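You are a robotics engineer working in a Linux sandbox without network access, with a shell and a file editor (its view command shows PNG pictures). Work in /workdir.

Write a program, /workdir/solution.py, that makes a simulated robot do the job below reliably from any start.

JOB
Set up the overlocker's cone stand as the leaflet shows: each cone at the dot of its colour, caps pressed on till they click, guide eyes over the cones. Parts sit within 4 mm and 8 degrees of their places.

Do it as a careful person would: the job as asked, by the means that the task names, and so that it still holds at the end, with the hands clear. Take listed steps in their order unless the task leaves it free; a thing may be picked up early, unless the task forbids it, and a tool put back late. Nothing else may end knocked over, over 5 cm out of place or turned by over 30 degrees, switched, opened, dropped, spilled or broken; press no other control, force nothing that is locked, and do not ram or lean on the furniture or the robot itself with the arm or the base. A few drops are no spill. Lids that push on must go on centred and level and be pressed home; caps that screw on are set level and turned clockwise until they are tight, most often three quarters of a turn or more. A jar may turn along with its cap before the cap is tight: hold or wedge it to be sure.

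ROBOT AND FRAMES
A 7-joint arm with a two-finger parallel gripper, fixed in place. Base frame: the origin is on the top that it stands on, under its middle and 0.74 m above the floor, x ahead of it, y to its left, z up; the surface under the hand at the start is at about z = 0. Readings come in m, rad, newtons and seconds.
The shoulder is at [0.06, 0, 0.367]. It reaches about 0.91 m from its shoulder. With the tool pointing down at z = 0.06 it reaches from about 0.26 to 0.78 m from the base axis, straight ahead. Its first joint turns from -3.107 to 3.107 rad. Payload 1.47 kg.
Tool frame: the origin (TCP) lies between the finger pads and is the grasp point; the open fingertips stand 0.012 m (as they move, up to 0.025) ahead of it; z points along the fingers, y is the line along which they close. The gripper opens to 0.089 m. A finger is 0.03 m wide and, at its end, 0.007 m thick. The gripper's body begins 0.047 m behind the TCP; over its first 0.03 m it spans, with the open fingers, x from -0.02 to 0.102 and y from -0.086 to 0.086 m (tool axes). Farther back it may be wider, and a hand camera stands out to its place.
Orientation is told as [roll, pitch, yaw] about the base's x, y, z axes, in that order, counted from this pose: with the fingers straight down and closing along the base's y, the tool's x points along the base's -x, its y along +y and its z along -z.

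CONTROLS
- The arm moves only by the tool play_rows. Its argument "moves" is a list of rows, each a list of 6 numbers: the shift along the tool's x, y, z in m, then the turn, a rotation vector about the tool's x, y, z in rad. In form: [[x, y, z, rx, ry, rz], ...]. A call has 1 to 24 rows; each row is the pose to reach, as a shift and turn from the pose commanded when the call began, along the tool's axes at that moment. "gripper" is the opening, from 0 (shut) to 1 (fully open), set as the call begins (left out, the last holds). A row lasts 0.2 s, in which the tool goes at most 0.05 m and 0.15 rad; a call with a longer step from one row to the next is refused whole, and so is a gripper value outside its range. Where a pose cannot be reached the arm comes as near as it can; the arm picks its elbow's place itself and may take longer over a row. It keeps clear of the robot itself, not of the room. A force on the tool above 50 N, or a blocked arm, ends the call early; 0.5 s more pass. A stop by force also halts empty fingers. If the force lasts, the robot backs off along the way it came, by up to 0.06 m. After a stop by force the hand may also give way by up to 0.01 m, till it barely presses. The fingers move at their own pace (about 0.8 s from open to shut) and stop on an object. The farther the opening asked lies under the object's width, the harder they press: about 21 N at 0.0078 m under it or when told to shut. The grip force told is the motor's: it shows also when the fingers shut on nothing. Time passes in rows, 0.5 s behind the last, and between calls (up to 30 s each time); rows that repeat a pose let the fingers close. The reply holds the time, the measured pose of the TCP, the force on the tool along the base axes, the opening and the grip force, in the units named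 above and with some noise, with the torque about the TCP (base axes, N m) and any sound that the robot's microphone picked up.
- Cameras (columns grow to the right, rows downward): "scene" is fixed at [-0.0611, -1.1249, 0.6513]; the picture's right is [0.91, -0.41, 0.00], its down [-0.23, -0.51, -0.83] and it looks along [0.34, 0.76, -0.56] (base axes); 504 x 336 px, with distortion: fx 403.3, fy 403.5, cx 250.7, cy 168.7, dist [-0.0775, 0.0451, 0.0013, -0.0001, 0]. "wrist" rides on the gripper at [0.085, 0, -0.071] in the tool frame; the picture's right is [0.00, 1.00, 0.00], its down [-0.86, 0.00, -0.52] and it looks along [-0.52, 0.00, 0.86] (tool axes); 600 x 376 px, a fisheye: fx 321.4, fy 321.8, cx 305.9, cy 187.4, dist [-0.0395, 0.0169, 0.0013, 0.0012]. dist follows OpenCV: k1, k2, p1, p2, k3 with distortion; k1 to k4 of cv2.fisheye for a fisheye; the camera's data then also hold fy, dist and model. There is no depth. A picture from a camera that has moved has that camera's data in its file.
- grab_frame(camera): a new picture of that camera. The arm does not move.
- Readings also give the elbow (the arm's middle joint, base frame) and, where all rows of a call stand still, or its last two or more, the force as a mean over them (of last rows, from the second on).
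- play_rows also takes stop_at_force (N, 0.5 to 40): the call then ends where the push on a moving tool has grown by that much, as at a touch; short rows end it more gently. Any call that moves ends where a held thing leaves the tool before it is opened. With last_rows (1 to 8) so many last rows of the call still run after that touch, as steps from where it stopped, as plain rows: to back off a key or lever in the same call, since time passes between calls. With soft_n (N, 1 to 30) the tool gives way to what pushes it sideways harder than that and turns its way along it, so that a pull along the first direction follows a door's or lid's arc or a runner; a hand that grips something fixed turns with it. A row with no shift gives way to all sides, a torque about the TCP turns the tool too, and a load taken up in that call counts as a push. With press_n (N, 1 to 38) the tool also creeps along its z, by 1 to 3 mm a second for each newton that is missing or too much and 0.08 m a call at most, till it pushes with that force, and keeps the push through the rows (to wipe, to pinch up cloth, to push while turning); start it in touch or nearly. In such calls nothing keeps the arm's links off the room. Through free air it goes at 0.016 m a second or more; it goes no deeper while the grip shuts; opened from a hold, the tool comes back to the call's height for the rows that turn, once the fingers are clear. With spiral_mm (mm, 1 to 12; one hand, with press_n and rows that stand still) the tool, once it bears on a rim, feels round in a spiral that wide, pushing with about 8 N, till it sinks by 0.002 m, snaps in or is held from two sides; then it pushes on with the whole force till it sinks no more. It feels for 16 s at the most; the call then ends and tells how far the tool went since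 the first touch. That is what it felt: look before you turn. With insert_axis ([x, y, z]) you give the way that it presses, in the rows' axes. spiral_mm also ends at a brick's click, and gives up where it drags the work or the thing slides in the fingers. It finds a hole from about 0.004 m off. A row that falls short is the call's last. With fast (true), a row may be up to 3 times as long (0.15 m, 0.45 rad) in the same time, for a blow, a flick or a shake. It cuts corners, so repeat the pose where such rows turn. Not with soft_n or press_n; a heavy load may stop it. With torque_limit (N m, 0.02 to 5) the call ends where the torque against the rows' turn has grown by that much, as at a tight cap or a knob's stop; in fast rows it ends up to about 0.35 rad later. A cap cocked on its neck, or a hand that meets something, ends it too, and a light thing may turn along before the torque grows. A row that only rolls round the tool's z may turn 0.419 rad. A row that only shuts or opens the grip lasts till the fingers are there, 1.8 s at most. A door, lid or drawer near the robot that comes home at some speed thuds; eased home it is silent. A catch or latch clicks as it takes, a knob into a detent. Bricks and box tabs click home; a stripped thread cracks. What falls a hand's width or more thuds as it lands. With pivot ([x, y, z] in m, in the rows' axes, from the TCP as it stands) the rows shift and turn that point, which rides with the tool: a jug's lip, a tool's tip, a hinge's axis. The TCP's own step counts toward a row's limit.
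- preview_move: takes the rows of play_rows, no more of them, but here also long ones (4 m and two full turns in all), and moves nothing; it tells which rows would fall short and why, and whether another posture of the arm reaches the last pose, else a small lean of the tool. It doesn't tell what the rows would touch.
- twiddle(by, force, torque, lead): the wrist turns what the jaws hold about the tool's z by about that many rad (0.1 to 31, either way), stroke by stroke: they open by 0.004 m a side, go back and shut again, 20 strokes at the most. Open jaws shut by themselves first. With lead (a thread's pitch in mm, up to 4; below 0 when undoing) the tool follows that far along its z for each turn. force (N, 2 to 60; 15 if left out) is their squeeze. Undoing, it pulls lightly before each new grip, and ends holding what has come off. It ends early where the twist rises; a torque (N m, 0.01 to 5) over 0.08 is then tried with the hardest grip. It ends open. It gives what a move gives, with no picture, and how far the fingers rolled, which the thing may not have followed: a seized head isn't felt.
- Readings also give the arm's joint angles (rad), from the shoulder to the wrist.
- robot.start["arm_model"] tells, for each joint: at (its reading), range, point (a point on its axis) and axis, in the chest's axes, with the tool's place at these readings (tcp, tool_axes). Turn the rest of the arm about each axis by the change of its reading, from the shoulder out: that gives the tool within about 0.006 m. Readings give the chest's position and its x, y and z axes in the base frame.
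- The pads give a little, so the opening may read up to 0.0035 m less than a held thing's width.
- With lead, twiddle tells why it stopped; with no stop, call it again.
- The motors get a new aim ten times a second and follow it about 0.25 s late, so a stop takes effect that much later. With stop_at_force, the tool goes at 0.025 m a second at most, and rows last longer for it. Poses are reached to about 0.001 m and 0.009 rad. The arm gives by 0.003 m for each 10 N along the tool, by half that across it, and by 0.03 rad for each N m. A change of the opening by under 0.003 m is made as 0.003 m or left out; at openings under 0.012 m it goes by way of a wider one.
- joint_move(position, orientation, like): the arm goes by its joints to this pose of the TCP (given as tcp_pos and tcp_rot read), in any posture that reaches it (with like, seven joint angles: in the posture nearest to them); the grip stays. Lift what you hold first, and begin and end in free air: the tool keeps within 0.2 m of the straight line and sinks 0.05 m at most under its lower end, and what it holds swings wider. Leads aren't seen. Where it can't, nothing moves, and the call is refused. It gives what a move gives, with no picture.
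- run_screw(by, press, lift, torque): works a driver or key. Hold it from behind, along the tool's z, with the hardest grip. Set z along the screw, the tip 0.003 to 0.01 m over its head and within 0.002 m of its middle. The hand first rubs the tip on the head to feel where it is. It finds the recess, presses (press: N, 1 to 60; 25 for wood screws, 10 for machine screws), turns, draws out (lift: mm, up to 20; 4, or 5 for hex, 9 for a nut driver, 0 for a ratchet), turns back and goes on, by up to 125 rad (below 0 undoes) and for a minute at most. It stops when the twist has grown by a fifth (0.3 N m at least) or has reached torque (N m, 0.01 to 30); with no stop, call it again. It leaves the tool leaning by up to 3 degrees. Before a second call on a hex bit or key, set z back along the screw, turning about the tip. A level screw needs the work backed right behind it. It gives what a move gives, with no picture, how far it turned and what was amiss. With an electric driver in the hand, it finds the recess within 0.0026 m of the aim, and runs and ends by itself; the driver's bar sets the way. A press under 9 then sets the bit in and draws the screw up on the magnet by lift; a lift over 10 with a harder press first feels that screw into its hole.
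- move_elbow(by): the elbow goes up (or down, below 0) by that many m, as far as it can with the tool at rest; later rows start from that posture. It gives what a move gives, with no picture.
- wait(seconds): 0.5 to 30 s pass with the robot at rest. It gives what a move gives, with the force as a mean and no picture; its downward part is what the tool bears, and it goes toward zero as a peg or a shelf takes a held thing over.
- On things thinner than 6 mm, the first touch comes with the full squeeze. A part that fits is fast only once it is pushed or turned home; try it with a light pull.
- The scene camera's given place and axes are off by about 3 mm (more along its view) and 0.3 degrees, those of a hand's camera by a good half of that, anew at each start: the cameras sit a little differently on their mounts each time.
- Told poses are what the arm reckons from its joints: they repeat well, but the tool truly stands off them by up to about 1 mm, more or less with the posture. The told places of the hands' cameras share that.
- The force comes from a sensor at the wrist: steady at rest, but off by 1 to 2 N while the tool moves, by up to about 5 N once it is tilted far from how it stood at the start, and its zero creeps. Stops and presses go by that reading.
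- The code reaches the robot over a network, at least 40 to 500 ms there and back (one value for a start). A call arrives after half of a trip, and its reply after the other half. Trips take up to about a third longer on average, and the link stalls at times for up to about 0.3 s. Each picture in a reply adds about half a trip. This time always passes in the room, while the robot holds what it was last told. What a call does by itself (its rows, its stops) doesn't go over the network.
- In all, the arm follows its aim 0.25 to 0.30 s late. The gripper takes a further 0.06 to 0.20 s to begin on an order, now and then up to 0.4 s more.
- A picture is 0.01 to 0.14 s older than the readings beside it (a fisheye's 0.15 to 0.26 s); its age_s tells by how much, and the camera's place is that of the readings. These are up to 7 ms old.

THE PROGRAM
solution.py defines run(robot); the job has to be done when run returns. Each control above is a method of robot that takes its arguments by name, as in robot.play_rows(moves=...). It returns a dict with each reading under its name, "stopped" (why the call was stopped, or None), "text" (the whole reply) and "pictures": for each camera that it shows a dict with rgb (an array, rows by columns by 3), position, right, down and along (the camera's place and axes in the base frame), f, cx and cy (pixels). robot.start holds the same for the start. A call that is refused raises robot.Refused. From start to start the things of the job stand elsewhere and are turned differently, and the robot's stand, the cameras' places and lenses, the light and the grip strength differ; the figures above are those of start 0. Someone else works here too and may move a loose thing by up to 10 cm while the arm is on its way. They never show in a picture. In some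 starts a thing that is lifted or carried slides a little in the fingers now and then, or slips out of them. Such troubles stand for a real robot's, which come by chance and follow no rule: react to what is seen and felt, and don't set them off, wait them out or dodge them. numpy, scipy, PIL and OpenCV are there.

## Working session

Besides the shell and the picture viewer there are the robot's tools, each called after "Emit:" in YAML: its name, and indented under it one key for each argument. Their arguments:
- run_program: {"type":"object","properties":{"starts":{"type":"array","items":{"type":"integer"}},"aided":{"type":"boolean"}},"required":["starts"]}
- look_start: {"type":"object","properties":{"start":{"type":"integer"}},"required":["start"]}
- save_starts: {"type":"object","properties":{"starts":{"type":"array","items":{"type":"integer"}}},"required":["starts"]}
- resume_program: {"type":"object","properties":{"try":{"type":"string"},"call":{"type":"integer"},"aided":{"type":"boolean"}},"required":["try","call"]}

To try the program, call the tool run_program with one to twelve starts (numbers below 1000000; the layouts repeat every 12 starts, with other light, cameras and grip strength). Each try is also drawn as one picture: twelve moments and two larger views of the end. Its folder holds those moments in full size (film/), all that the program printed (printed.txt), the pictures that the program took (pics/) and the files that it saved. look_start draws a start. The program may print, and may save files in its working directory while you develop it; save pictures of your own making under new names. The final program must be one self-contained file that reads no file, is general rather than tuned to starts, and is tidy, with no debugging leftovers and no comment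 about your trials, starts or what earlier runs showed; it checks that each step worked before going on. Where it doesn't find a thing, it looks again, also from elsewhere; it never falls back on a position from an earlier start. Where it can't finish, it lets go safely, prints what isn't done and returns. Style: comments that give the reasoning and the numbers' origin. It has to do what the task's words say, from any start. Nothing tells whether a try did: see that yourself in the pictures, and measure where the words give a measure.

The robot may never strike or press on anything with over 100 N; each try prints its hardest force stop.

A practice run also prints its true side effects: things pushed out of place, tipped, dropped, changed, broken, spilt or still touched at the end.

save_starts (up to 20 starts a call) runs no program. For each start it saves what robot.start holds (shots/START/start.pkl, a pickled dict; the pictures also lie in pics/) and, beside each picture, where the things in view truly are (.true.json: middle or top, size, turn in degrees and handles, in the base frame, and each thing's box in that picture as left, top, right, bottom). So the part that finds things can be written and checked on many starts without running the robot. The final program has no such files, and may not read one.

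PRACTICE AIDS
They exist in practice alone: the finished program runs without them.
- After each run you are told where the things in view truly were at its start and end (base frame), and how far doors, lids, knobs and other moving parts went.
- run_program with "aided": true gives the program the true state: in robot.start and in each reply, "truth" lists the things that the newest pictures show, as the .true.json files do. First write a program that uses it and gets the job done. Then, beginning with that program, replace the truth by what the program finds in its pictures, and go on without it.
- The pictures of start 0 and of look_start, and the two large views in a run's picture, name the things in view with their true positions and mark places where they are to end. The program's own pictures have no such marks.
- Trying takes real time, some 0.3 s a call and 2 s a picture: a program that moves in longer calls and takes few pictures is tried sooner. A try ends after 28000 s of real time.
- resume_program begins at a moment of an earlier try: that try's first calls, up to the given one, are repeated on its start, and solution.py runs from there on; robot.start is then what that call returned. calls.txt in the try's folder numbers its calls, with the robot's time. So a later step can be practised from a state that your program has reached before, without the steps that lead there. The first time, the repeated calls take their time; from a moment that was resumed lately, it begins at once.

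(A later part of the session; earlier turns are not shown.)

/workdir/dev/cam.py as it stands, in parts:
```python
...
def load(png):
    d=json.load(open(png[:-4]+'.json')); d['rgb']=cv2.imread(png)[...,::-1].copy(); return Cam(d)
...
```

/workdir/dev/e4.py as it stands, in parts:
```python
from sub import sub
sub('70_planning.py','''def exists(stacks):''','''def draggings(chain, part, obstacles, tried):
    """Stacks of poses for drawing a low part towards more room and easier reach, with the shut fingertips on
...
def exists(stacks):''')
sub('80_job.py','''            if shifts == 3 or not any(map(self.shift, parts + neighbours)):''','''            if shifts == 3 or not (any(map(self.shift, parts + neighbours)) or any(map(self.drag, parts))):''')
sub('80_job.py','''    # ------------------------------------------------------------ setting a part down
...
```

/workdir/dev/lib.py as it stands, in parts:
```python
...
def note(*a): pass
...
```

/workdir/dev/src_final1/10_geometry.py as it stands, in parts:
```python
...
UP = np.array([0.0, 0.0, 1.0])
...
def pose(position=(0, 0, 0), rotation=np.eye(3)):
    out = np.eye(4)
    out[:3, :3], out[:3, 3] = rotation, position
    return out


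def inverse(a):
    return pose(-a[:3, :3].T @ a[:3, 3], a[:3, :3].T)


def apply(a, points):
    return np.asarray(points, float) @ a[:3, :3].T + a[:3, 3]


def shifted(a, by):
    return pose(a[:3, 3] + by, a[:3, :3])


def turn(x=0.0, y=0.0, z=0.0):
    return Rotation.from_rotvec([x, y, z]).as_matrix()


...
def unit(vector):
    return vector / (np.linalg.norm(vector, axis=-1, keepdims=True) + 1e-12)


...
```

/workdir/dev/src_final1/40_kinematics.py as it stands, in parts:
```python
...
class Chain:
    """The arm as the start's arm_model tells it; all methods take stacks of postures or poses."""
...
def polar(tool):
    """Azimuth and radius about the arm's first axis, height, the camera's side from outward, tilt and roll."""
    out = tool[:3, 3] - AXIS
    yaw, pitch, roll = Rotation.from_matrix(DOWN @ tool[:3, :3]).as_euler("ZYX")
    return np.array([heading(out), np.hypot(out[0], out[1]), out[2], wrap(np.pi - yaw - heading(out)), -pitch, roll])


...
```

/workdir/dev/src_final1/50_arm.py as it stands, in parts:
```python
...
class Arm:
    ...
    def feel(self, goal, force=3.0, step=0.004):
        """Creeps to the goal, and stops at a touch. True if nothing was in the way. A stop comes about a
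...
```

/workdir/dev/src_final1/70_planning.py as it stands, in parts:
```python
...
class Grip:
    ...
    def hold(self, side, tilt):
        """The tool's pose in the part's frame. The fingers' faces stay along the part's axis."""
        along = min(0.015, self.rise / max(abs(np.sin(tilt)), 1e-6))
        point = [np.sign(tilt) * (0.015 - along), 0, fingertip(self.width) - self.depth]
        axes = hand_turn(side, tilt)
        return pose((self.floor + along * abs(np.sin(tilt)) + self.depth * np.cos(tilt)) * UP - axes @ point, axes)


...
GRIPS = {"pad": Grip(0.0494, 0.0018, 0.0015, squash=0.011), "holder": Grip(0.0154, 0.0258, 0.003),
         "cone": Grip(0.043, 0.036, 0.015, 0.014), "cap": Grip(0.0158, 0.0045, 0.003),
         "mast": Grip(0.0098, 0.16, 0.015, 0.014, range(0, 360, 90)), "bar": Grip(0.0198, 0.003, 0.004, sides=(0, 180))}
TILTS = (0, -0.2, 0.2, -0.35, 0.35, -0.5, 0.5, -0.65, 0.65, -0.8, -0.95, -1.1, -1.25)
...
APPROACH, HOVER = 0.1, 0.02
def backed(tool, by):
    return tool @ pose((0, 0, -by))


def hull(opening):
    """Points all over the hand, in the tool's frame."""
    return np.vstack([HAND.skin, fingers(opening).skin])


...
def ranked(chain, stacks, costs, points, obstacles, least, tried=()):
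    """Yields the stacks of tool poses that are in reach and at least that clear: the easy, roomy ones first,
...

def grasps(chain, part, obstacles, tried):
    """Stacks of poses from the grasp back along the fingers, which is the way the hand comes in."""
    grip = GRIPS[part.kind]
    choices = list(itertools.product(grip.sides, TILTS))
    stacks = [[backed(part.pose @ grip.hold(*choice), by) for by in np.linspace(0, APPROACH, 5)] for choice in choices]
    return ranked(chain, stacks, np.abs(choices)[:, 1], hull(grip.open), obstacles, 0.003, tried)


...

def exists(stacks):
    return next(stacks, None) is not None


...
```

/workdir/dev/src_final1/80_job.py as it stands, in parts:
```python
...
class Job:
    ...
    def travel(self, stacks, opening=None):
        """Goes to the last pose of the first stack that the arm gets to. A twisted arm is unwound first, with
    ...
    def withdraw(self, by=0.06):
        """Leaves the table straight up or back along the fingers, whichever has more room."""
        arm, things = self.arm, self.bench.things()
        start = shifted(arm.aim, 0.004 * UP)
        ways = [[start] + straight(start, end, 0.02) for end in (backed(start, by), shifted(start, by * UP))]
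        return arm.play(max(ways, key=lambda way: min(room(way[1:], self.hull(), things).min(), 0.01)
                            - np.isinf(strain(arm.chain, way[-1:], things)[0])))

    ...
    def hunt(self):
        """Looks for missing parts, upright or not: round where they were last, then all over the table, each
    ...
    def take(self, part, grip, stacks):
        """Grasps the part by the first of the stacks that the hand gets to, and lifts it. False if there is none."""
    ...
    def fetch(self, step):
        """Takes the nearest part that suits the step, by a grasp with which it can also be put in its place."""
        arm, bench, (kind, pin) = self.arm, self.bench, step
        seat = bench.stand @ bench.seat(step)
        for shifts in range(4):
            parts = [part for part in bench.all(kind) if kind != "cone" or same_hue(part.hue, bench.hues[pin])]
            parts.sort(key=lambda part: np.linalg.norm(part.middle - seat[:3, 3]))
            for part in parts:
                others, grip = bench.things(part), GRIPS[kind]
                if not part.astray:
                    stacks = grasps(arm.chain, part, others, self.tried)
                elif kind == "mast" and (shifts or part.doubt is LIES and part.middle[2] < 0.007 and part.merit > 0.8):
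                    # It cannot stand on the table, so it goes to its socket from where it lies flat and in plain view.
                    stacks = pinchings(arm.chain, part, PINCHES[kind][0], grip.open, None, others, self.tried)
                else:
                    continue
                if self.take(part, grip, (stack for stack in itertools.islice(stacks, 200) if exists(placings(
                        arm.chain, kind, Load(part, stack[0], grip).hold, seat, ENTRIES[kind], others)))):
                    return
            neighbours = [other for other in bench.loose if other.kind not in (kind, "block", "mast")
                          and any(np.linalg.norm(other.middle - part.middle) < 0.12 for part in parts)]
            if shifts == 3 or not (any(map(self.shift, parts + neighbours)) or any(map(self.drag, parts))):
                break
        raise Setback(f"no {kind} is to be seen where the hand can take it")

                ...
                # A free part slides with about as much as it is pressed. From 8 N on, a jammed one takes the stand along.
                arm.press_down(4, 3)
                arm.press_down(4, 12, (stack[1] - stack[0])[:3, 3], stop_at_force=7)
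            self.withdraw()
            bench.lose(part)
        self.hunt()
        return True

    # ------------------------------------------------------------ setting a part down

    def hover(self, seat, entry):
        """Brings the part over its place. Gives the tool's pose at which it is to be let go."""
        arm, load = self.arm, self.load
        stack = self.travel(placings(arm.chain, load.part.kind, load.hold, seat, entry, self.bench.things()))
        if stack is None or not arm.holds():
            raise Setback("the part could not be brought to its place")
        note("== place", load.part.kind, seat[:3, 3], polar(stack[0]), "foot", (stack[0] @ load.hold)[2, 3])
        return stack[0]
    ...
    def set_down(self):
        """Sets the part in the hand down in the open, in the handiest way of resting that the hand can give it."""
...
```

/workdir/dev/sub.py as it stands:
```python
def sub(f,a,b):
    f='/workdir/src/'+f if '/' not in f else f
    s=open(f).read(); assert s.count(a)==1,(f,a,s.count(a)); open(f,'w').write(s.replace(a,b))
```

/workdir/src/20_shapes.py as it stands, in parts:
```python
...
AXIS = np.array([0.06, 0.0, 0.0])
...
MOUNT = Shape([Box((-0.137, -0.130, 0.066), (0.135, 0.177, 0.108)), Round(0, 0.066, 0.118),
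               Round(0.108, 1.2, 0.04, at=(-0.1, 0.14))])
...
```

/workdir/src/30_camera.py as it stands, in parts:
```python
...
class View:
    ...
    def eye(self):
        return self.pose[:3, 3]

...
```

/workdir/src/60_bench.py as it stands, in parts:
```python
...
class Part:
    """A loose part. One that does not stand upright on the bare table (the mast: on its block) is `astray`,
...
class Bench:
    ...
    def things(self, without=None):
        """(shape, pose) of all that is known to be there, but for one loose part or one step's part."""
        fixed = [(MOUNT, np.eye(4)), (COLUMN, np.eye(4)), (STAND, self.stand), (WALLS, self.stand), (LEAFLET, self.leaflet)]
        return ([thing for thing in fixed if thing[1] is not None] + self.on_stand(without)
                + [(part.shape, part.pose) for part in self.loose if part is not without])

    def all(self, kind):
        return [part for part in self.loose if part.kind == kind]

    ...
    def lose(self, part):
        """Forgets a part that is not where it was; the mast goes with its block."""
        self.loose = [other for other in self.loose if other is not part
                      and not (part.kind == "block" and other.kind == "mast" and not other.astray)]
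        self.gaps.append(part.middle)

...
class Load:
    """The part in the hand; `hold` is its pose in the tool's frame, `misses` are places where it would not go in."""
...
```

```bash
cd /workdir/dev && cat exp_resume.py; python3 - <<'E'
from sub import sub
sub('70_planning.py','''def grasps(chain, part, obstacles, tried):
    """Stacks of poses from the grasp back along the fingers, which is the way the hand comes in."""
    grip = GRIPS[part.kind]
    choices = list(itertools.product(grip.sides, TILTS))
    stacks = [[backed(part.pose @ grip.hold(*choice), by) for by in np.linspace(0, APPROACH, 5)] for choice in choices]
    return ranked(chain, stacks, np.abs(choices)[:, 1], hull(grip.open), obstacles, 0.003, tried)
''','''def grasps(chain, part, obstacles, tried, places=(0,)):
    """Stacks of poses from the grasp back along the fingers, which is the way the hand comes in. `places` are
    where along its x the part may be taken."""
    grip = GRIPS[part.kind]
    choices = list(itertools.product(grip.sides, TILTS, places))
    stacks = [[backed(part.pose @ pose((x, 0, 0)) @ grip.hold(side, tilt), by) for by in np.linspace(0, APPROACH, 5)]
              for side, tilt, x in choices]
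    return ranked(chain, stacks, np.abs(choices)[:, 1], hull(grip.open), obstacles, 0.003, tried)
''')
sub('70_planning.py','''def exists(stacks):''','''def sweepings(chain, load, part, obstacles):
    """Stacks of poses for pushing a part towards the arm with the plain side of the bar's free end: the stroke's
    start 10 mm behind the part, its middle and its end, the room that the part needs ahead, and the way in."""
    skin, inward = apply(part.pose, part.shape.skin) - part.middle, unit(AXIS - part.middle)
    tool, stacks, costs = inverse(load.hold), [], []
    for axes in (turn(z=yaw) for yaw in np.radians(range(0, 360, 8))):
        way = axes[:, 1]
        # The bar reaches out on a slant, so only a share of the 0.12 m stroke goes inwards: 0.05 m at least.
        if way @ inward > 0.45:
            beside = axes @ (0.085 * np.sign(tool[0, 3]), (skin @ way).min() - 0.02, 0.003)
            start = pose(part.middle * [1, 1, 0] + beside, axes) @ tool
            stacks.append([shifted(start, by * way) for by in (0, 0.06, 0.12, 0.17)] + [shifted(start, 0.06 * UP)])
            costs.append(-3 * way @ inward)
    points = np.vstack([hull(load.grip.width), apply(load.hold, load.part.shape.skin)])
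    return ranked(chain, stacks, costs, points, obstacles, 0.005)


def exists(stacks):''')
sub('80_job.py','''            if shifts == 3 or not (any(map(self.shift, parts + neighbours)) or any(map(self.drag, parts))):
''','''            if shifts == 3 or not (any(map(self.shift, parts + neighbours)) or any(map(self.drag, parts))
                                   or any(map(self.sweep, parts))):
''')
sub('80_job.py','''    # ------------------------------------------------------------ setting a part down
''','''    def sweep(self, part):
        """Brings back a part that has got beyond the fingers' reach, which ends near 0.85 m from the arm's axis.
        The bar is free till the last step, and held between its outer eyes it reaches 0.2 m further."""
        arm, bench, grip = self.arm, self.bench, GRIPS["bar"]
        bar = next((bar for bar in bench.all("bar") if bar is not part and not bar.astray), None)
        if bar is None or np.linalg.norm(part.middle - AXIS) < 0.8 or (part.kind == "mast" and not part.astray):
            return False
        others = [thing for thing in bench.things(bar) if thing[1] is not part.pose]
        stacks = grasps(arm.chain, bar, bench.things(bar), self.tried, (-0.072, 0.072))
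        if not self.take(bar, grip, (stack for stack in stacks
                                     if exists(sweepings(arm.chain, Load(bar, stack[0], grip), part, others)))):
            return False
        stack = self.travel(sweepings(arm.chain, self.load, part, others))
        if stack is not None:
            note("== sweep", part.kind, part.middle, polar(stack[0]), (stack[2] - stack[0])[:3, 3])
            if arm.feel(stack[0]):
                arm.feel(stack[2], 5)
            self.withdraw()
            bench.lose(part)
        self.set_down()
        self.hunt()
        return True

    # ------------------------------------------------------------ setting a part down
''')
E
cat > /tmp/reach2.py <<'E'
import sys; sys.path.insert(0,'/workdir/dev')
from lib import *
start=pickle.load(open(glob.glob('/workdir/shots/*/start.pkl')[0],'rb'))
chain=Chain(start)
bar=Part('bar',pose((0.337,0.134,0),turn(z=np.radians(-143))))
grip=GRIPS['bar']
for r in (0.86,0.9,0.93,0.96,0.99):
    part=Part('cap',pose((0.06+r,0,0))); t=time.time()
    for st in grasps(chain,bar,[(MOUNT,np.eye(4))],[],(-0.072,0.072)):
        s=next(sweepings(chain,Load(bar,st[0],grip),part,[]),None)
        if s is not None:
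            print(r,'grasp',polar(st[0]),'sweep',polar(s[0]),(s[2]-s[0])[:3,3],'%.1fs'%(time.time()-t)); break
    else: print(r,'none','%.1fs'%(time.time()-t))
E
python3 /tmp/reach2.py; grep -n "" ../runs/034_start109/calls.txt | sed -n '385,400p' | cut -c1-60 | tr '\n' ';'
```

```text
def run(robot):
    robot=Spy(robot); job=Job(robot); b=job.bench
    b.stand=pose(STAND_AT[:2]+(0,),turn(z=STAND_AT[2])); b.loosen(0.02); b.read_stand_=b.read_stand
    for s in STEPS[:DONE]: b.mounted[s]=b.seat(s)
    job.survey()
    for step in STEPS[DONE:UPTO]:
        job.tried=[]
        job.persist(name_of(step), lambda: job.carry_out(step), lambda: job.recover(step))
    print('ok')
    for kind in ('pad','bar'):
        for part in b.all(kind)[:1]:
            m=part.middle; job.tried=[]; print(kind, job.drag(part), [(p.middle-m).round(3) for p in b.all(kind)])
0.86 grasp [0.4897 0.384  0.0316 0.1561 0.35   0.    ] sweep [-0.1551  0.7495  0.0346 -2.428   0.35    0.    ] [-0.0636  0.1018  0.    ] 0.2s
0.9 grasp [0.4909 0.3869 0.032  0.1549 0.65   0.    ] sweep [-0.1497  0.7867  0.035  -2.4334  0.65    0.    ] [-0.0636  0.1018  0.    ] 0.4s
0.93 none 0.5s
0.96 none 0.5s
0.99 none 0.5s
385:385 718.0 s play_rows;386:386 720.5 s play_rows;387:387 720.8 s grab_frame;388:388 721.6 s preview_move;389:389 724.1 s play_rows;390:390 726.7 s play_rows;391:391 729.3 s play_rows;392:392 730.7 s play_rows;393:393 730.9 s grab_frame;394:394 736.1 s preview_move;395:395 738.5 s play_rows;396:396 741.5 s joint_move;397:397 742.0 s preview_move;398:398 744.6 s play_rows;399:399 746.9 s play_rows;400:400 747.2 s grab_frame;
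```

```bash
cd /workdir; md5sum solution.py runs/034_start100/solution.py; wc -l solution.py; ls src dev/src_final1; diff -r src dev/src_final1; ls runs | tail -15
```

```text
c4186f8b01301c02b70b0c3b06cf912b  solution.py
c4186f8b01301c02b70b0c3b06cf912b  runs/034_start100/solution.py
1903 solution.py
dev/src_final1:
00_head.py
10_geometry.py
20_shapes.py
30_camera.py
35_spotting.py
40_kinematics.py
50_arm.py
60_bench.py
70_planning.py
80_job.py

src:
00_head.py
10_geometry.py
20_shapes.py
30_camera.py
35_spotting.py
40_kinematics.py
50_arm.py
60_bench.py
70_planning.py
80_job.py
diff -r src/70_planning.py dev/src_final1/70_planning.py
86,88c86,87
< def grasps(chain, part, obstacles, tried, places=(0,)):
<     """Stacks of poses from the grasp back along the fingers, which is the way the hand comes in. `places` are
<     where along its x the part may be taken."""
---
> def grasps(chain, part, obstacles, tried):
>     """Stacks of poses from the grasp back along the fingers, which is the way the hand comes in."""
90,92c89,90
<     choices = list(itertools.product(grip.sides, TILTS, places))
<     stacks = [[backed(part.pose @ pose((x, 0, 0)) @ grip.hold(side, tilt), by) for by in np.linspace(0, APPROACH, 5)]
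<               for side, tilt, x in choices]
---
>     choices = list(itertools.product(grip.sides, TILTS))
>     stacks = [[backed(part.pose @ grip.hold(*choice), by) for by in np.linspace(0, APPROACH, 5)] for choice in choices]
205,221d202
< 
< 
< def sweepings(chain, load, part, obstacles):
<     """Stacks of poses for pushing a part towards the arm with the plain side of the bar's free end: the stroke's
<     start 10 mm behind the part, its middle and its end, the room that the part needs ahead, and the way in."""
<     skin, inward = apply(part.pose, part.shape.skin) - part.middle, unit(AXIS - part.middle)
<     tool, stacks, costs = inverse(load.hold), [], []
<     for axes in (turn(z=yaw) for yaw in np.radians(range(0, 360, 8))):
<         way = axes[:, 1]
<         # The bar reaches out on a slant, so only a share of the 0.12 m stroke goes inwards: 0.05 m at least.
<         if way @ inward > 0.45:
<             beside = axes @ (0.085 * np.sign(tool[0, 3]), (skin @ way).min() - 0.02, 0.003)
<             start = pose(part.middle * [1, 1, 0] + beside, axes) @ tool
<             stacks.append([shifted(start, by * way) for by in (0, 0.06, 0.12, 0.17)] + [shifted(start, 0.06 * UP)])
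<             costs.append(-3 * way @ inward)
<     points = np.vstack([hull(load.grip.width), apply(load.hold, load.part.shape.skin)])
<     return ranked(chain, stacks, costs, points, obstacles, 0.005)
diff -r src/80_job.py dev/src_final1/80_job.py
238,239c238
<             if shifts == 3 or not (any(map(self.shift, parts + neighbours)) or any(map(self.drag, parts))
<                                    or any(map(self.sweep, parts))):
---
>             if shifts == 3 or not (any(map(self.shift, parts + neighbours)) or any(map(self.drag, parts))):
275,297d273
<         self.hunt()
<         return True
< 
<     def sweep(self, part):
<         """Brings back a part that has got beyond the fingers' reach, which ends near 0.85 m from the arm's axis.
<         The bar is free till the last step, and held between its outer eyes it reaches 0.2 m further."""
<         arm, bench, grip = self.arm, self.bench, GRIPS["bar"]
<         bar = next((bar for bar in bench.all("bar") if bar is not part and not bar.astray), None)
<         if bar is None or np.linalg.norm(part.middle - AXIS) < 0.8 or (part.kind == "mast" and not part.astray):
<             return False
<         others = [thing for thing in bench.things(bar) if thing[1] is not part.pose]
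<         stacks = grasps(arm.chain, bar, bench.things(bar), self.tried, (-0.072, 0.072))
<         if not self.take(bar, grip, (stack for stack in stacks
<                                      if exists(sweepings(arm.chain, Load(bar, stack[0], grip), part, others)))):
<             return False
<         stack = self.travel(sweepings(arm.chain, self.load, part, others))
<         if stack is not None:
<             note("== sweep", part.kind, part.middle, polar(stack[0]), (stack[2] - stack[0])[:3, 3])
<             if arm.feel(stack[0]):
<                 arm.feel(stack[2], 5)
<             self.withdraw()
<             bench.lose(part)
<         self.set_down()
033_start73
033_start76
033_start79
034_start100
034_start101
034_start102
034_start103
034_start104
034_start105
034_start106
034_start107
034_start108
034_start109
034_start110
034_start111
```

```bash
cd /workdir; ls runs/034_start102; cat runs/034_start109/printed.txt | tail -20; cat dev/stat.sh; cat dev/ev.sh; cat dev/bx.sh; cat dev/exp_resume.py
```

```text
calls.txt
film
film.png
pics
printed.txt
solution.py
cap on pin 2: the fingers did not shut on the part
cap on pin 4: no cap is to be seen where the hand can take it
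cap on pin 4: no cap is to be seen where the hand can take it
cap on pin 4: no cap is to be seen where the hand can take it
cap on pin 4: no cap is to be seen where the hand can take it
cap on pin 4: no cap is to be seen where the hand can take it
cap on pin 4: no cap is to be seen where the hand can take it
cap on pin 4: no cap is to be seen where the hand can take it
Giving up: cap on pin 4 failed 7 times
Not done: cap on pin 4, mast, bar
#!/bin/sh
cd /workdir; for r in runs/$1*; do echo "${r#runs/} stuck $(grep -c '^stuck True' $r/log.txt) leant $(grep -c leant $r/log.txt) reach $(grep -c 'out of reach' $r/log.txt) heard: $(grep -o "'heard': [^}]*" $r/log.txt | cut -c10- | sort | uniq -c | tr -s ' ' | tr '\n' ' ' | cut -c1-100) noroute $(grep -c '^no route' $r/log.txt) spirals $(grep -c '^spiral' $r/log.txt) pecks $(grep -c '^peck' $r/log.txt) drags $(grep -c '^== drag' $r/log.txt)"; done
#!/bin/sh
# ev.sh folder [from regex] : events only
grep -nE "^(==|!!|no route|Trace|[A-Za-z]*Error|missing \{'|   recheck|seated|spiral|foot)" runs/$1/log.txt | sed -E 's/  +/ /g; s/\[ /[/g; s/([0-9]\.[0-9][0-9][0-9])[0-9]+/\1/g' | cut -c1-${2:-130}
#!/bin/sh
# bx.sh experiment.py 'python lines'
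cd /workdir && (cat src/*.py dev/tail_log.py; echo "$2"; cat dev/$1) > solution.py && python3 -m py_compile solution.py && rm -rf __pycache__ && wc solution.py


def run(robot):
    robot=Spy(robot); job=Job(robot); b=job.bench
    b.stand=pose(STAND_AT[:2]+(0,),turn(z=STAND_AT[2])); b.loosen(0.02); b.read_stand_=b.read_stand
    for s in STEPS[:DONE]: b.mounted[s]=b.seat(s)
    job.survey()
    for step in STEPS[DONE:UPTO]:
        job.tried=[]
        job.persist(name_of(step), lambda: job.carry_out(step), lambda: job.recover(step))
    print('ok')
    for kind in ('pad','bar'):
        for part in b.all(kind)[:1]:
            m=part.middle; job.tried=[]; print(kind, job.drag(part), [(p.middle-m).round(3) for p in b.all(kind)])
```

```bash
cd /workdir; cat src/70_planning.py
```

```text
# ---------------------------------------------------------------- planning grasps and routes

class Grip:
    """How a kind of part is held. `floor` is the height over the part's foot of the fingers' lowest corner.
    A tilted finger meets the part's axis at most `rise` above that corner, and `depth` behind its tip."""

    def __init__(self, width, floor, rise, depth=0.0, sides=range(0, 360, 15), squash=0.0, play=0.007):
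        self.width, self.floor, self.rise, self.depth, self.sides = width, floor, rise, depth, np.radians(sides)
        # `play` a side to come in, 4 mm a side to let go; 9 mm under the width gives the full grip on a rigid
        # part. Felt holds steadily once it is squashed by 11 mm, which takes 9 N.
        self.open, self.loose, self.squash = width + 2 * play, width + 0.008, squash
        self.shut = width - max(0.009, squash + 0.0025)

    def hold(self, side, tilt):
        """The tool's pose in the part's frame. The fingers' faces stay along the part's axis."""
        along = min(0.015, self.rise / max(abs(np.sin(tilt)), 1e-6))
        point = [np.sign(tilt) * (0.015 - along), 0, fingertip(self.width) - self.depth]
        axes = hand_turn(side, tilt)
        return pose((self.floor + along * abs(np.sin(tilt)) + self.depth * np.cos(tilt)) * UP - axes @ point, axes)


# Each floor keeps about 2 mm over the table or over the wider part of the thing below.
GRIPS = {"pad": Grip(0.0494, 0.0018, 0.0015, squash=0.011), "holder": Grip(0.0154, 0.0258, 0.003),
         "cone": Grip(0.043, 0.036, 0.015, 0.014), "cap": Grip(0.0158, 0.0045, 0.003),
         "mast": Grip(0.0098, 0.16, 0.015, 0.014, range(0, 360, 90)), "bar": Grip(0.0198, 0.003, 0.004, sides=(0, 180))}
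TILTS = (0, -0.2, 0.2, -0.35, 0.35, -0.5, 0.5, -0.65, 0.65, -0.8, -0.95, -1.1, -1.25)
# The hand looks at a part from this far back; a part waits this high over its pin while the hand looks.
APPROACH, HOVER = 0.1, 0.02


def backed(tool, by):
    return tool @ pose((0, 0, -by))


def hull(opening):
    """Points all over the hand, in the tool's frame."""
    return np.vstack([HAND.skin, fingers(opening).skin])


def room(tools, points, obstacles):
    """For each tool pose, how far its points stay from the obstacles, up to 30 mm; none under the table."""
    points = carried(tools, points)
    return np.where(points[..., 2].min(1) > 0.0005, clearance(points, obstacles, 0.03), -1)


def elbow_room(chain, joints, obstacles):
    """For each posture, how far the forearm stays from the obstacles, up to 45 mm; the table counts as 20 mm
    nearer than it is. The robot itself keeps it off its column."""
    links = chain.links(joints)
    return np.minimum(clearance(links, [thing for thing in obstacles if thing[0] is not COLUMN], 0.1),
                      links[..., 2].min(1) - 0.02) - 0.055


def strain(chain, tools, obstacles=(), slack=0.2):
    """How awkward the arm is at these poses: 0 when easy, infinite out of reach or with the forearm within
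    10 mm of something. Past 2.75 rad the elbow is folded shut, under 0.9 it is nearly straight; with joint 6
    below 0 the forearm points back at the column."""
    joints, reached = chain.plain(np.asarray(tools))
    free = elbow_room(chain, joints, obstacles)
    excess = np.maximum([joints[:, 3] - 2.75, 0.9 - joints[:, 3], -0.2 - joints[:, 5], 0.04 - free], 0)
    cost = (2, 2, 1, 25) @ excess + 0.05 * np.abs(joints[:, 6])
    return np.where(reached & (free > 0.01) & (chain.slack(joints) > slack), cost, np.inf)


def ranked(chain, stacks, costs, points, obstacles, least, tried=()):
    """Yields the stacks of tool poses that are in reach and at least that clear: the easy, roomy ones first,
    and last those that are like a pose `tried` in vain."""
    if not len(stacks):
        return
    stacks = np.asarray(stacks)
    costs = costs + np.maximum(strain(chain, stacks[:, 0], obstacles), strain(chain, stacks[:, -1], obstacles))
    for tool in tried:
        angles = np.linalg.norm(rotvec(stacks[:, 0, :3, :3] @ tool[:3, :3].T), axis=1)
        costs = costs + np.maximum(0, 1 - angles) * (np.linalg.norm(stacks[:, 0, :3, 3] - tool[:3, 3], axis=1) < 0.04)
    queue = sorted((cost, False, index) for index, cost in enumerate(costs) if np.isfinite(cost))
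    while queue:
        cost, checked, index = heapq.heappop(queue)
        if checked:
            yield stacks[index]
            continue
        free = room(stacks[index], points, obstacles).min()
        if free > least:
            heapq.heappush(queue, (cost + 40 * max(0.012 - free, 0), True, index))


def grasps(chain, part, obstacles, tried, places=(0,)):
    """Stacks of poses from the grasp back along the fingers, which is the way the hand comes in. `places` are
    where along its x the part may be taken."""
    grip = GRIPS[part.kind]
    choices = list(itertools.product(grip.sides, TILTS, places))
    stacks = [[backed(part.pose @ pose((x, 0, 0)) @ grip.hold(side, tilt), by) for by in np.linspace(0, APPROACH, 5)]
              for side, tilt, x in choices]
    return ranked(chain, stacks, np.abs(choices)[:, 1], hull(grip.open), obstacles, 0.003, tried)


def placings(chain, kind, hold, seat, entry, obstacles, tried=()):
    """Stacks of poses from where the part is let go up to where it hovers over the height `entry`."""
    grip, depth = GRIPS[kind], entry - seat[2, 3]
    # The hole of a squashed pad passes only the pin's thin tip, so a pad is let go on the shoulder.
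    low = PIN_SHOULDER - seat[2, 3] if kind == "pad" else 0
    stacks = [[seat @ pose(height * UP, turn(z=side)) @ inverse(hold) for height in np.linspace(low, depth + HOVER, 5)]
              for side in (grip.sides if kind != "bar" else [0])]
    return ranked(chain, stacks, np.zeros(len(stacks)), hull(grip.loose), obstacles, 0.002, tried)


# Where a part that is astray can be pinched: the point, the part's width there, and the turn about x that
# lays the fingers' line across it. A lying holder or cap is wide enough off the table only at its rim.
PINCHES = {"pad": [((0, 0, 0.005), 0.0494, 0)],
           "holder": [((0, 0, 0.033), 0.0154, 0), ((0, 0, 0.001), 0.0322, 0)],
           "cone": [((0, 0, 0.04), 0.043, 0)],
           "cap": [((0, 0, 0.013), 0.0158, 0), ((0, 0, 0.0012), 0.03, 0)],
           "mast": [((0, 0, 0.17), 0.0098, 0)],
           "bar": [((x, 0, 0.0088), width, roll) for x in (0, -0.075, 0.075)
                   for width, roll in ((0.0198, 0), (0.0177, np.pi / 2))]}
# Turns that leave a part looking the same.
TWINS = {**{kind: [pose(rotation=turn(z=spin)) for spin in np.radians(range(0, 360, 15))] for kind in ROUND},
         "mast": [flip @ pose(rotation=turn(z=spin)) for spin in np.radians(range(0, 360, 90))
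                  for flip in (np.eye(4), END_FOR_END)],
         "bar": [np.eye(4)]}
# A part let go at this lean still falls upright: it is half of the lean at which it would topple.
SAFE_LEAN = {"pad": 0.4, "holder": 0.45, "cone": 0.3, "cap": 0.55, "mast": 0, "bar": 0}


def pinches(kind, at, width, roll):
    """Yields (cost, tool pose in the part's frame) for the ways to pinch it there with nothing wider between
    the fingers and the palm clear. A pinch near a finger's edge costs more."""
    # The mast's flat faces hold without the fingertips reaching its axis, which lies only 5 mm over the table.
    tip, short = fingertip(width), 0.003 * (kind == "mast")
    for side, tilt, across, depth in itertools.product((0, np.pi), np.arange(-15, 17) * np.pi / 16,
                                                       (-0.011, -0.006, 0, 0.006, 0.011), (0.003, 0.007, 0.014)):
        axes = turn(x=roll) @ hand_turn(side, tilt)
        tool = pose(at - axes @ (across, 0, tip - depth + short), axes)
        points = apply(inverse(tool), SHAPES[kind].skin)
        between = points[(np.abs(points[:, 0]) < 0.017) & (points[:, 2] < tip + 0.002)]
        if (np.abs(between[:, 1]).max(initial=0) < width / 2 + 0.0012
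                and HAND.distance(points[points[:, 2] < -0.035]).min(initial=1) > 0.005):
            yield 25 * abs(across) + 0.002 / depth, tool


def leanings(kind, tool, rest, points):
    """Yields (cost, tool pose) for setting a part down at the origin, so held and to rest so. The fingers' line
    stays level, so that neither is under the part; the hand's `points` stay 3 mm over the table."""
    line = rest @ tool[:3, 1]
    if np.abs(line[:2]).max() > 0.995:
        for share in (0, -0.5, 0.5, -1, 1) if rest[2, 2] > 0.9 and SAFE_LEAN[kind] else (0,):
            hand = laid(SHAPES[kind], turn(*share * SAFE_LEAN[kind] * line) @ rest, np.zeros(2), 0.001) @ tool
            drop, tilt = max(0, 0.003 - apply(hand, points)[:, 2].min()), np.pi - lean_of(hand)
            if drop < (0.012 if kind in ROUND else 0.002) and tilt < 1.3:
                yield share ** 2 + drop / 0.012 + tilt ** 2 / 2, shifted(hand, drop * UP)


def pinchings(chain, part, pinch, opening, rest, obstacles, tried):
    """Like `grasps`, for a part that is astray and is to be set down so as to rest so (None: put in its place)."""
    points, found = hull(opening), {}
    for cost, tool in pinches(part.kind, *pinch):
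        # Over its place the hand must have the camera on top, to see the stand.
        onward = ([1 - tool[2, 0]] * int(tool[2, 2] < -0.3) if rest is None
                  else [cost for cost, _ in leanings(part.kind, tool, rest, points)])
        for hand in (part.pose @ twin @ tool for twin in TWINS[part.kind] if onward):
            if abs(hand[2, 1]) < 0.35 and hand[2, 2] < -0.3 and hand[2, 3] + (points @ hand[2, :3]).min() > 0.0012:
                found[(hand.round(4) + 0.0).tobytes()] = (
                    cost + min(onward) + 2 * abs(hand[2, 1]) + (np.pi - lean_of(hand)) ** 2 / 2, hand)
    found = sorted(found.values(), key=lambda one: one[0])
    for first in range(0, len(found), 600):
        costs, hands = zip(*found[first:first + 600])
        stacks = [[backed(hand, by) for by in np.linspace(0, APPROACH, 5)] for hand in hands]
        yield from ranked(chain, stacks, costs, points, obstacles, 0.002, tried)


def wide_open(load):
    """An opening that leaves a round part free to fall upright between the fingers."""
    return 2 * load.part.shape.solids[0].r0 + 0.008 if load.part.kind in ROUND else load.grip.open


def restings(chain, load, rest, spots, obstacles):
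    """Stacks of poses for setting a part down at one of the spots: where it is let go, the way back along the
    fingers, and the way down to it."""
    kind, hold, points = load.part.kind, load.hold, hull(wide_open(load))
    # Twins that give the hand the same slope differ only by a turn about the vertical.
    ways = {tuple(hand[2].round(2)): (cost, hand) for twin in TWINS[kind]
            for cost, hand in leanings(kind, inverse(hold @ twin), rest, points)}
    stacks, costs = [], []
    for (rank, spot), yaw, (cost, hand) in itertools.product(enumerate(spots), np.radians(range(0, 360, 30)), ways.values()):
        hand = pose(spot, turn(z=yaw)) @ hand
        stacks.append([hand, backed(hand, 0.03), backed(hand, 0.06), shifted(hand, 0.02 * UP), shifted(hand, 0.04 * UP)])
        # A lying part is best taken again if it lies across the arm.
        along = abs((hand @ hold)[:3, 0 if kind == "bar" else 2] @ unit(spot - AXIS))
        costs.append(cost + 0.1 * rank + along * (rest[2, 2] < 0.9))
    return ranked(chain, stacks, costs, np.vstack([points, apply(hold, SHAPES[kind].skin)]), obstacles, 0.008)


def draggings(chain, part, opening, obstacles, tried):
    """Stacks of poses for drawing a low part towards more room and easier reach with the fingertips on top of
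    it: the stroke's start, half-way down from the part's top to its middle, the stroke's end, and the way in."""
    skin, ways = apply(part.pose, part.shape.skin), circle((0, 0, 0), 1, 0.5)[0]
    now, then = np.split(clearance(skin + np.r_[[0 * UP], 0.03 * ways][:, None], obstacles, 0.03), [1])
    awkward = np.abs(np.linalg.norm(part.middle + 0.03 * ways - AXIS, axis=1) - 0.47)
    tips, stacks, costs = Grip(opening, (skin[:, 2].max() - part.middle[2]) / 2, 0.002), [], []
    for way, side, tilt in itertools.product(np.flatnonzero(then >= now), tips.sides[::2], (0, -0.35, 0.35, -0.65, -0.95)):
        start = shifted(tips.hold(side, tilt), part.middle)
        stacks.append([start, shifted(start, 0.05 * ways[way])] + [backed(start, by) for by in (0.03, 0.06, APPROACH)])
        # The fingers' line is best across the axis of a part that can roll.
        costs.append(10 * awkward[way] - 60 * then[way] + abs(tilt) / 2 + abs(start[:3, 1] @ part.pose[:3, 2]))
    return ranked(chain, stacks, costs, hull(opening), obstacles, 0.002, tried)


def sweepings(chain, load, part, obstacles):
    """Stacks of poses for pushing a part towards the arm with the plain side of the bar's free end: the stroke's
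    start 10 mm behind the part, its middle and its end, the room that the part needs ahead, and the way in."""
    skin, inward = apply(part.pose, part.shape.skin) - part.middle, unit(AXIS - part.middle)
    tool, stacks, costs = inverse(load.hold), [], []
    for axes in (turn(z=yaw) for yaw in np.radians(range(0, 360, 8))):
        way = axes[:, 1]
        # The bar reaches out on a slant, so only a share of the 0.12 m stroke goes inwards: 0.05 m at least.
        if way @ inward > 0.45:
            beside = axes @ (0.085 * np.sign(tool[0, 3]), (skin @ way).min() - 0.02, 0.003)
            start = pose(part.middle * [1, 1, 0] + beside, axes) @ tool
            stacks.append([shifted(start, by * way) for by in (0, 0.06, 0.12, 0.17)] + [shifted(start, 0.06 * UP)])
            costs.append(-3 * way @ inward)
    points = np.vstack([hull(load.grip.width), apply(load.hold, load.part.shape.skin)])
    return ranked(chain, stacks, costs, points, obstacles, 0.005)


def exists(stacks):
    return next(stacks, None) is not None


def route(arm, goal, points, obstacles):
    """Poses from where the hand is to the goal: up, across and down, as low as is clear by 20 mm (or nearly by
    as much as the two ends are). Near the arm's column and at full stretch it goes up on a slant, and if need
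    be the hand comes more upright as it does."""
    start, end = polar(arm.aim), polar(goal)
    ends = room([arm.aim, goal], points, obstacles)
    need = min(0.02, ends.min() - 0.2 * abs(ends.min()))
    heights = np.arange(max(start[2], end[2]), 0.46, 0.04) if ends[1] > 0 else []
    for lean, height, (near, far) in itertools.product((1, 0.3), heights, ((0.27, 0.8), (0.36, 0.65), (0.42, 0.52))):
        tops = [np.r_[corner[0], np.clip(corner[1], near, far), height, corner[3], lean * corner[4:]]
                for corner in (start, end)]
        corners = [start] + tops + [end]
        checked = curved(corners, 0.015) + [goal]
        if (room(checked, points, obstacles).min() >= need
                and np.isfinite(strain(arm.chain, checked[:2:-3] or [goal], obstacles, 0.1)).all()):
            return curved(corners) + [goal]


def overlook(target, side, further, height=0.42):
    """A pose whose camera looks down at a place from that height: from straight above at middle distance,
    from further out near the arm's column, from further in at the end of its reach."""
    out = (target - AXIS)[:2]
    azimuth, distance = heading(out), np.linalg.norm(out)
    radius = min(max(0.3 + 0.42 * distance, distance) + further, 0.74)
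    axes = hand_turn(azimuth + side, np.arctan2(radius - distance, height) * np.cos(side) - 0.54 * np.cos(side / 2))
    return pose(from_polar(azimuth, radius, height, 0)[:3, 3] - axes @ CAMERA_AT, axes)
```

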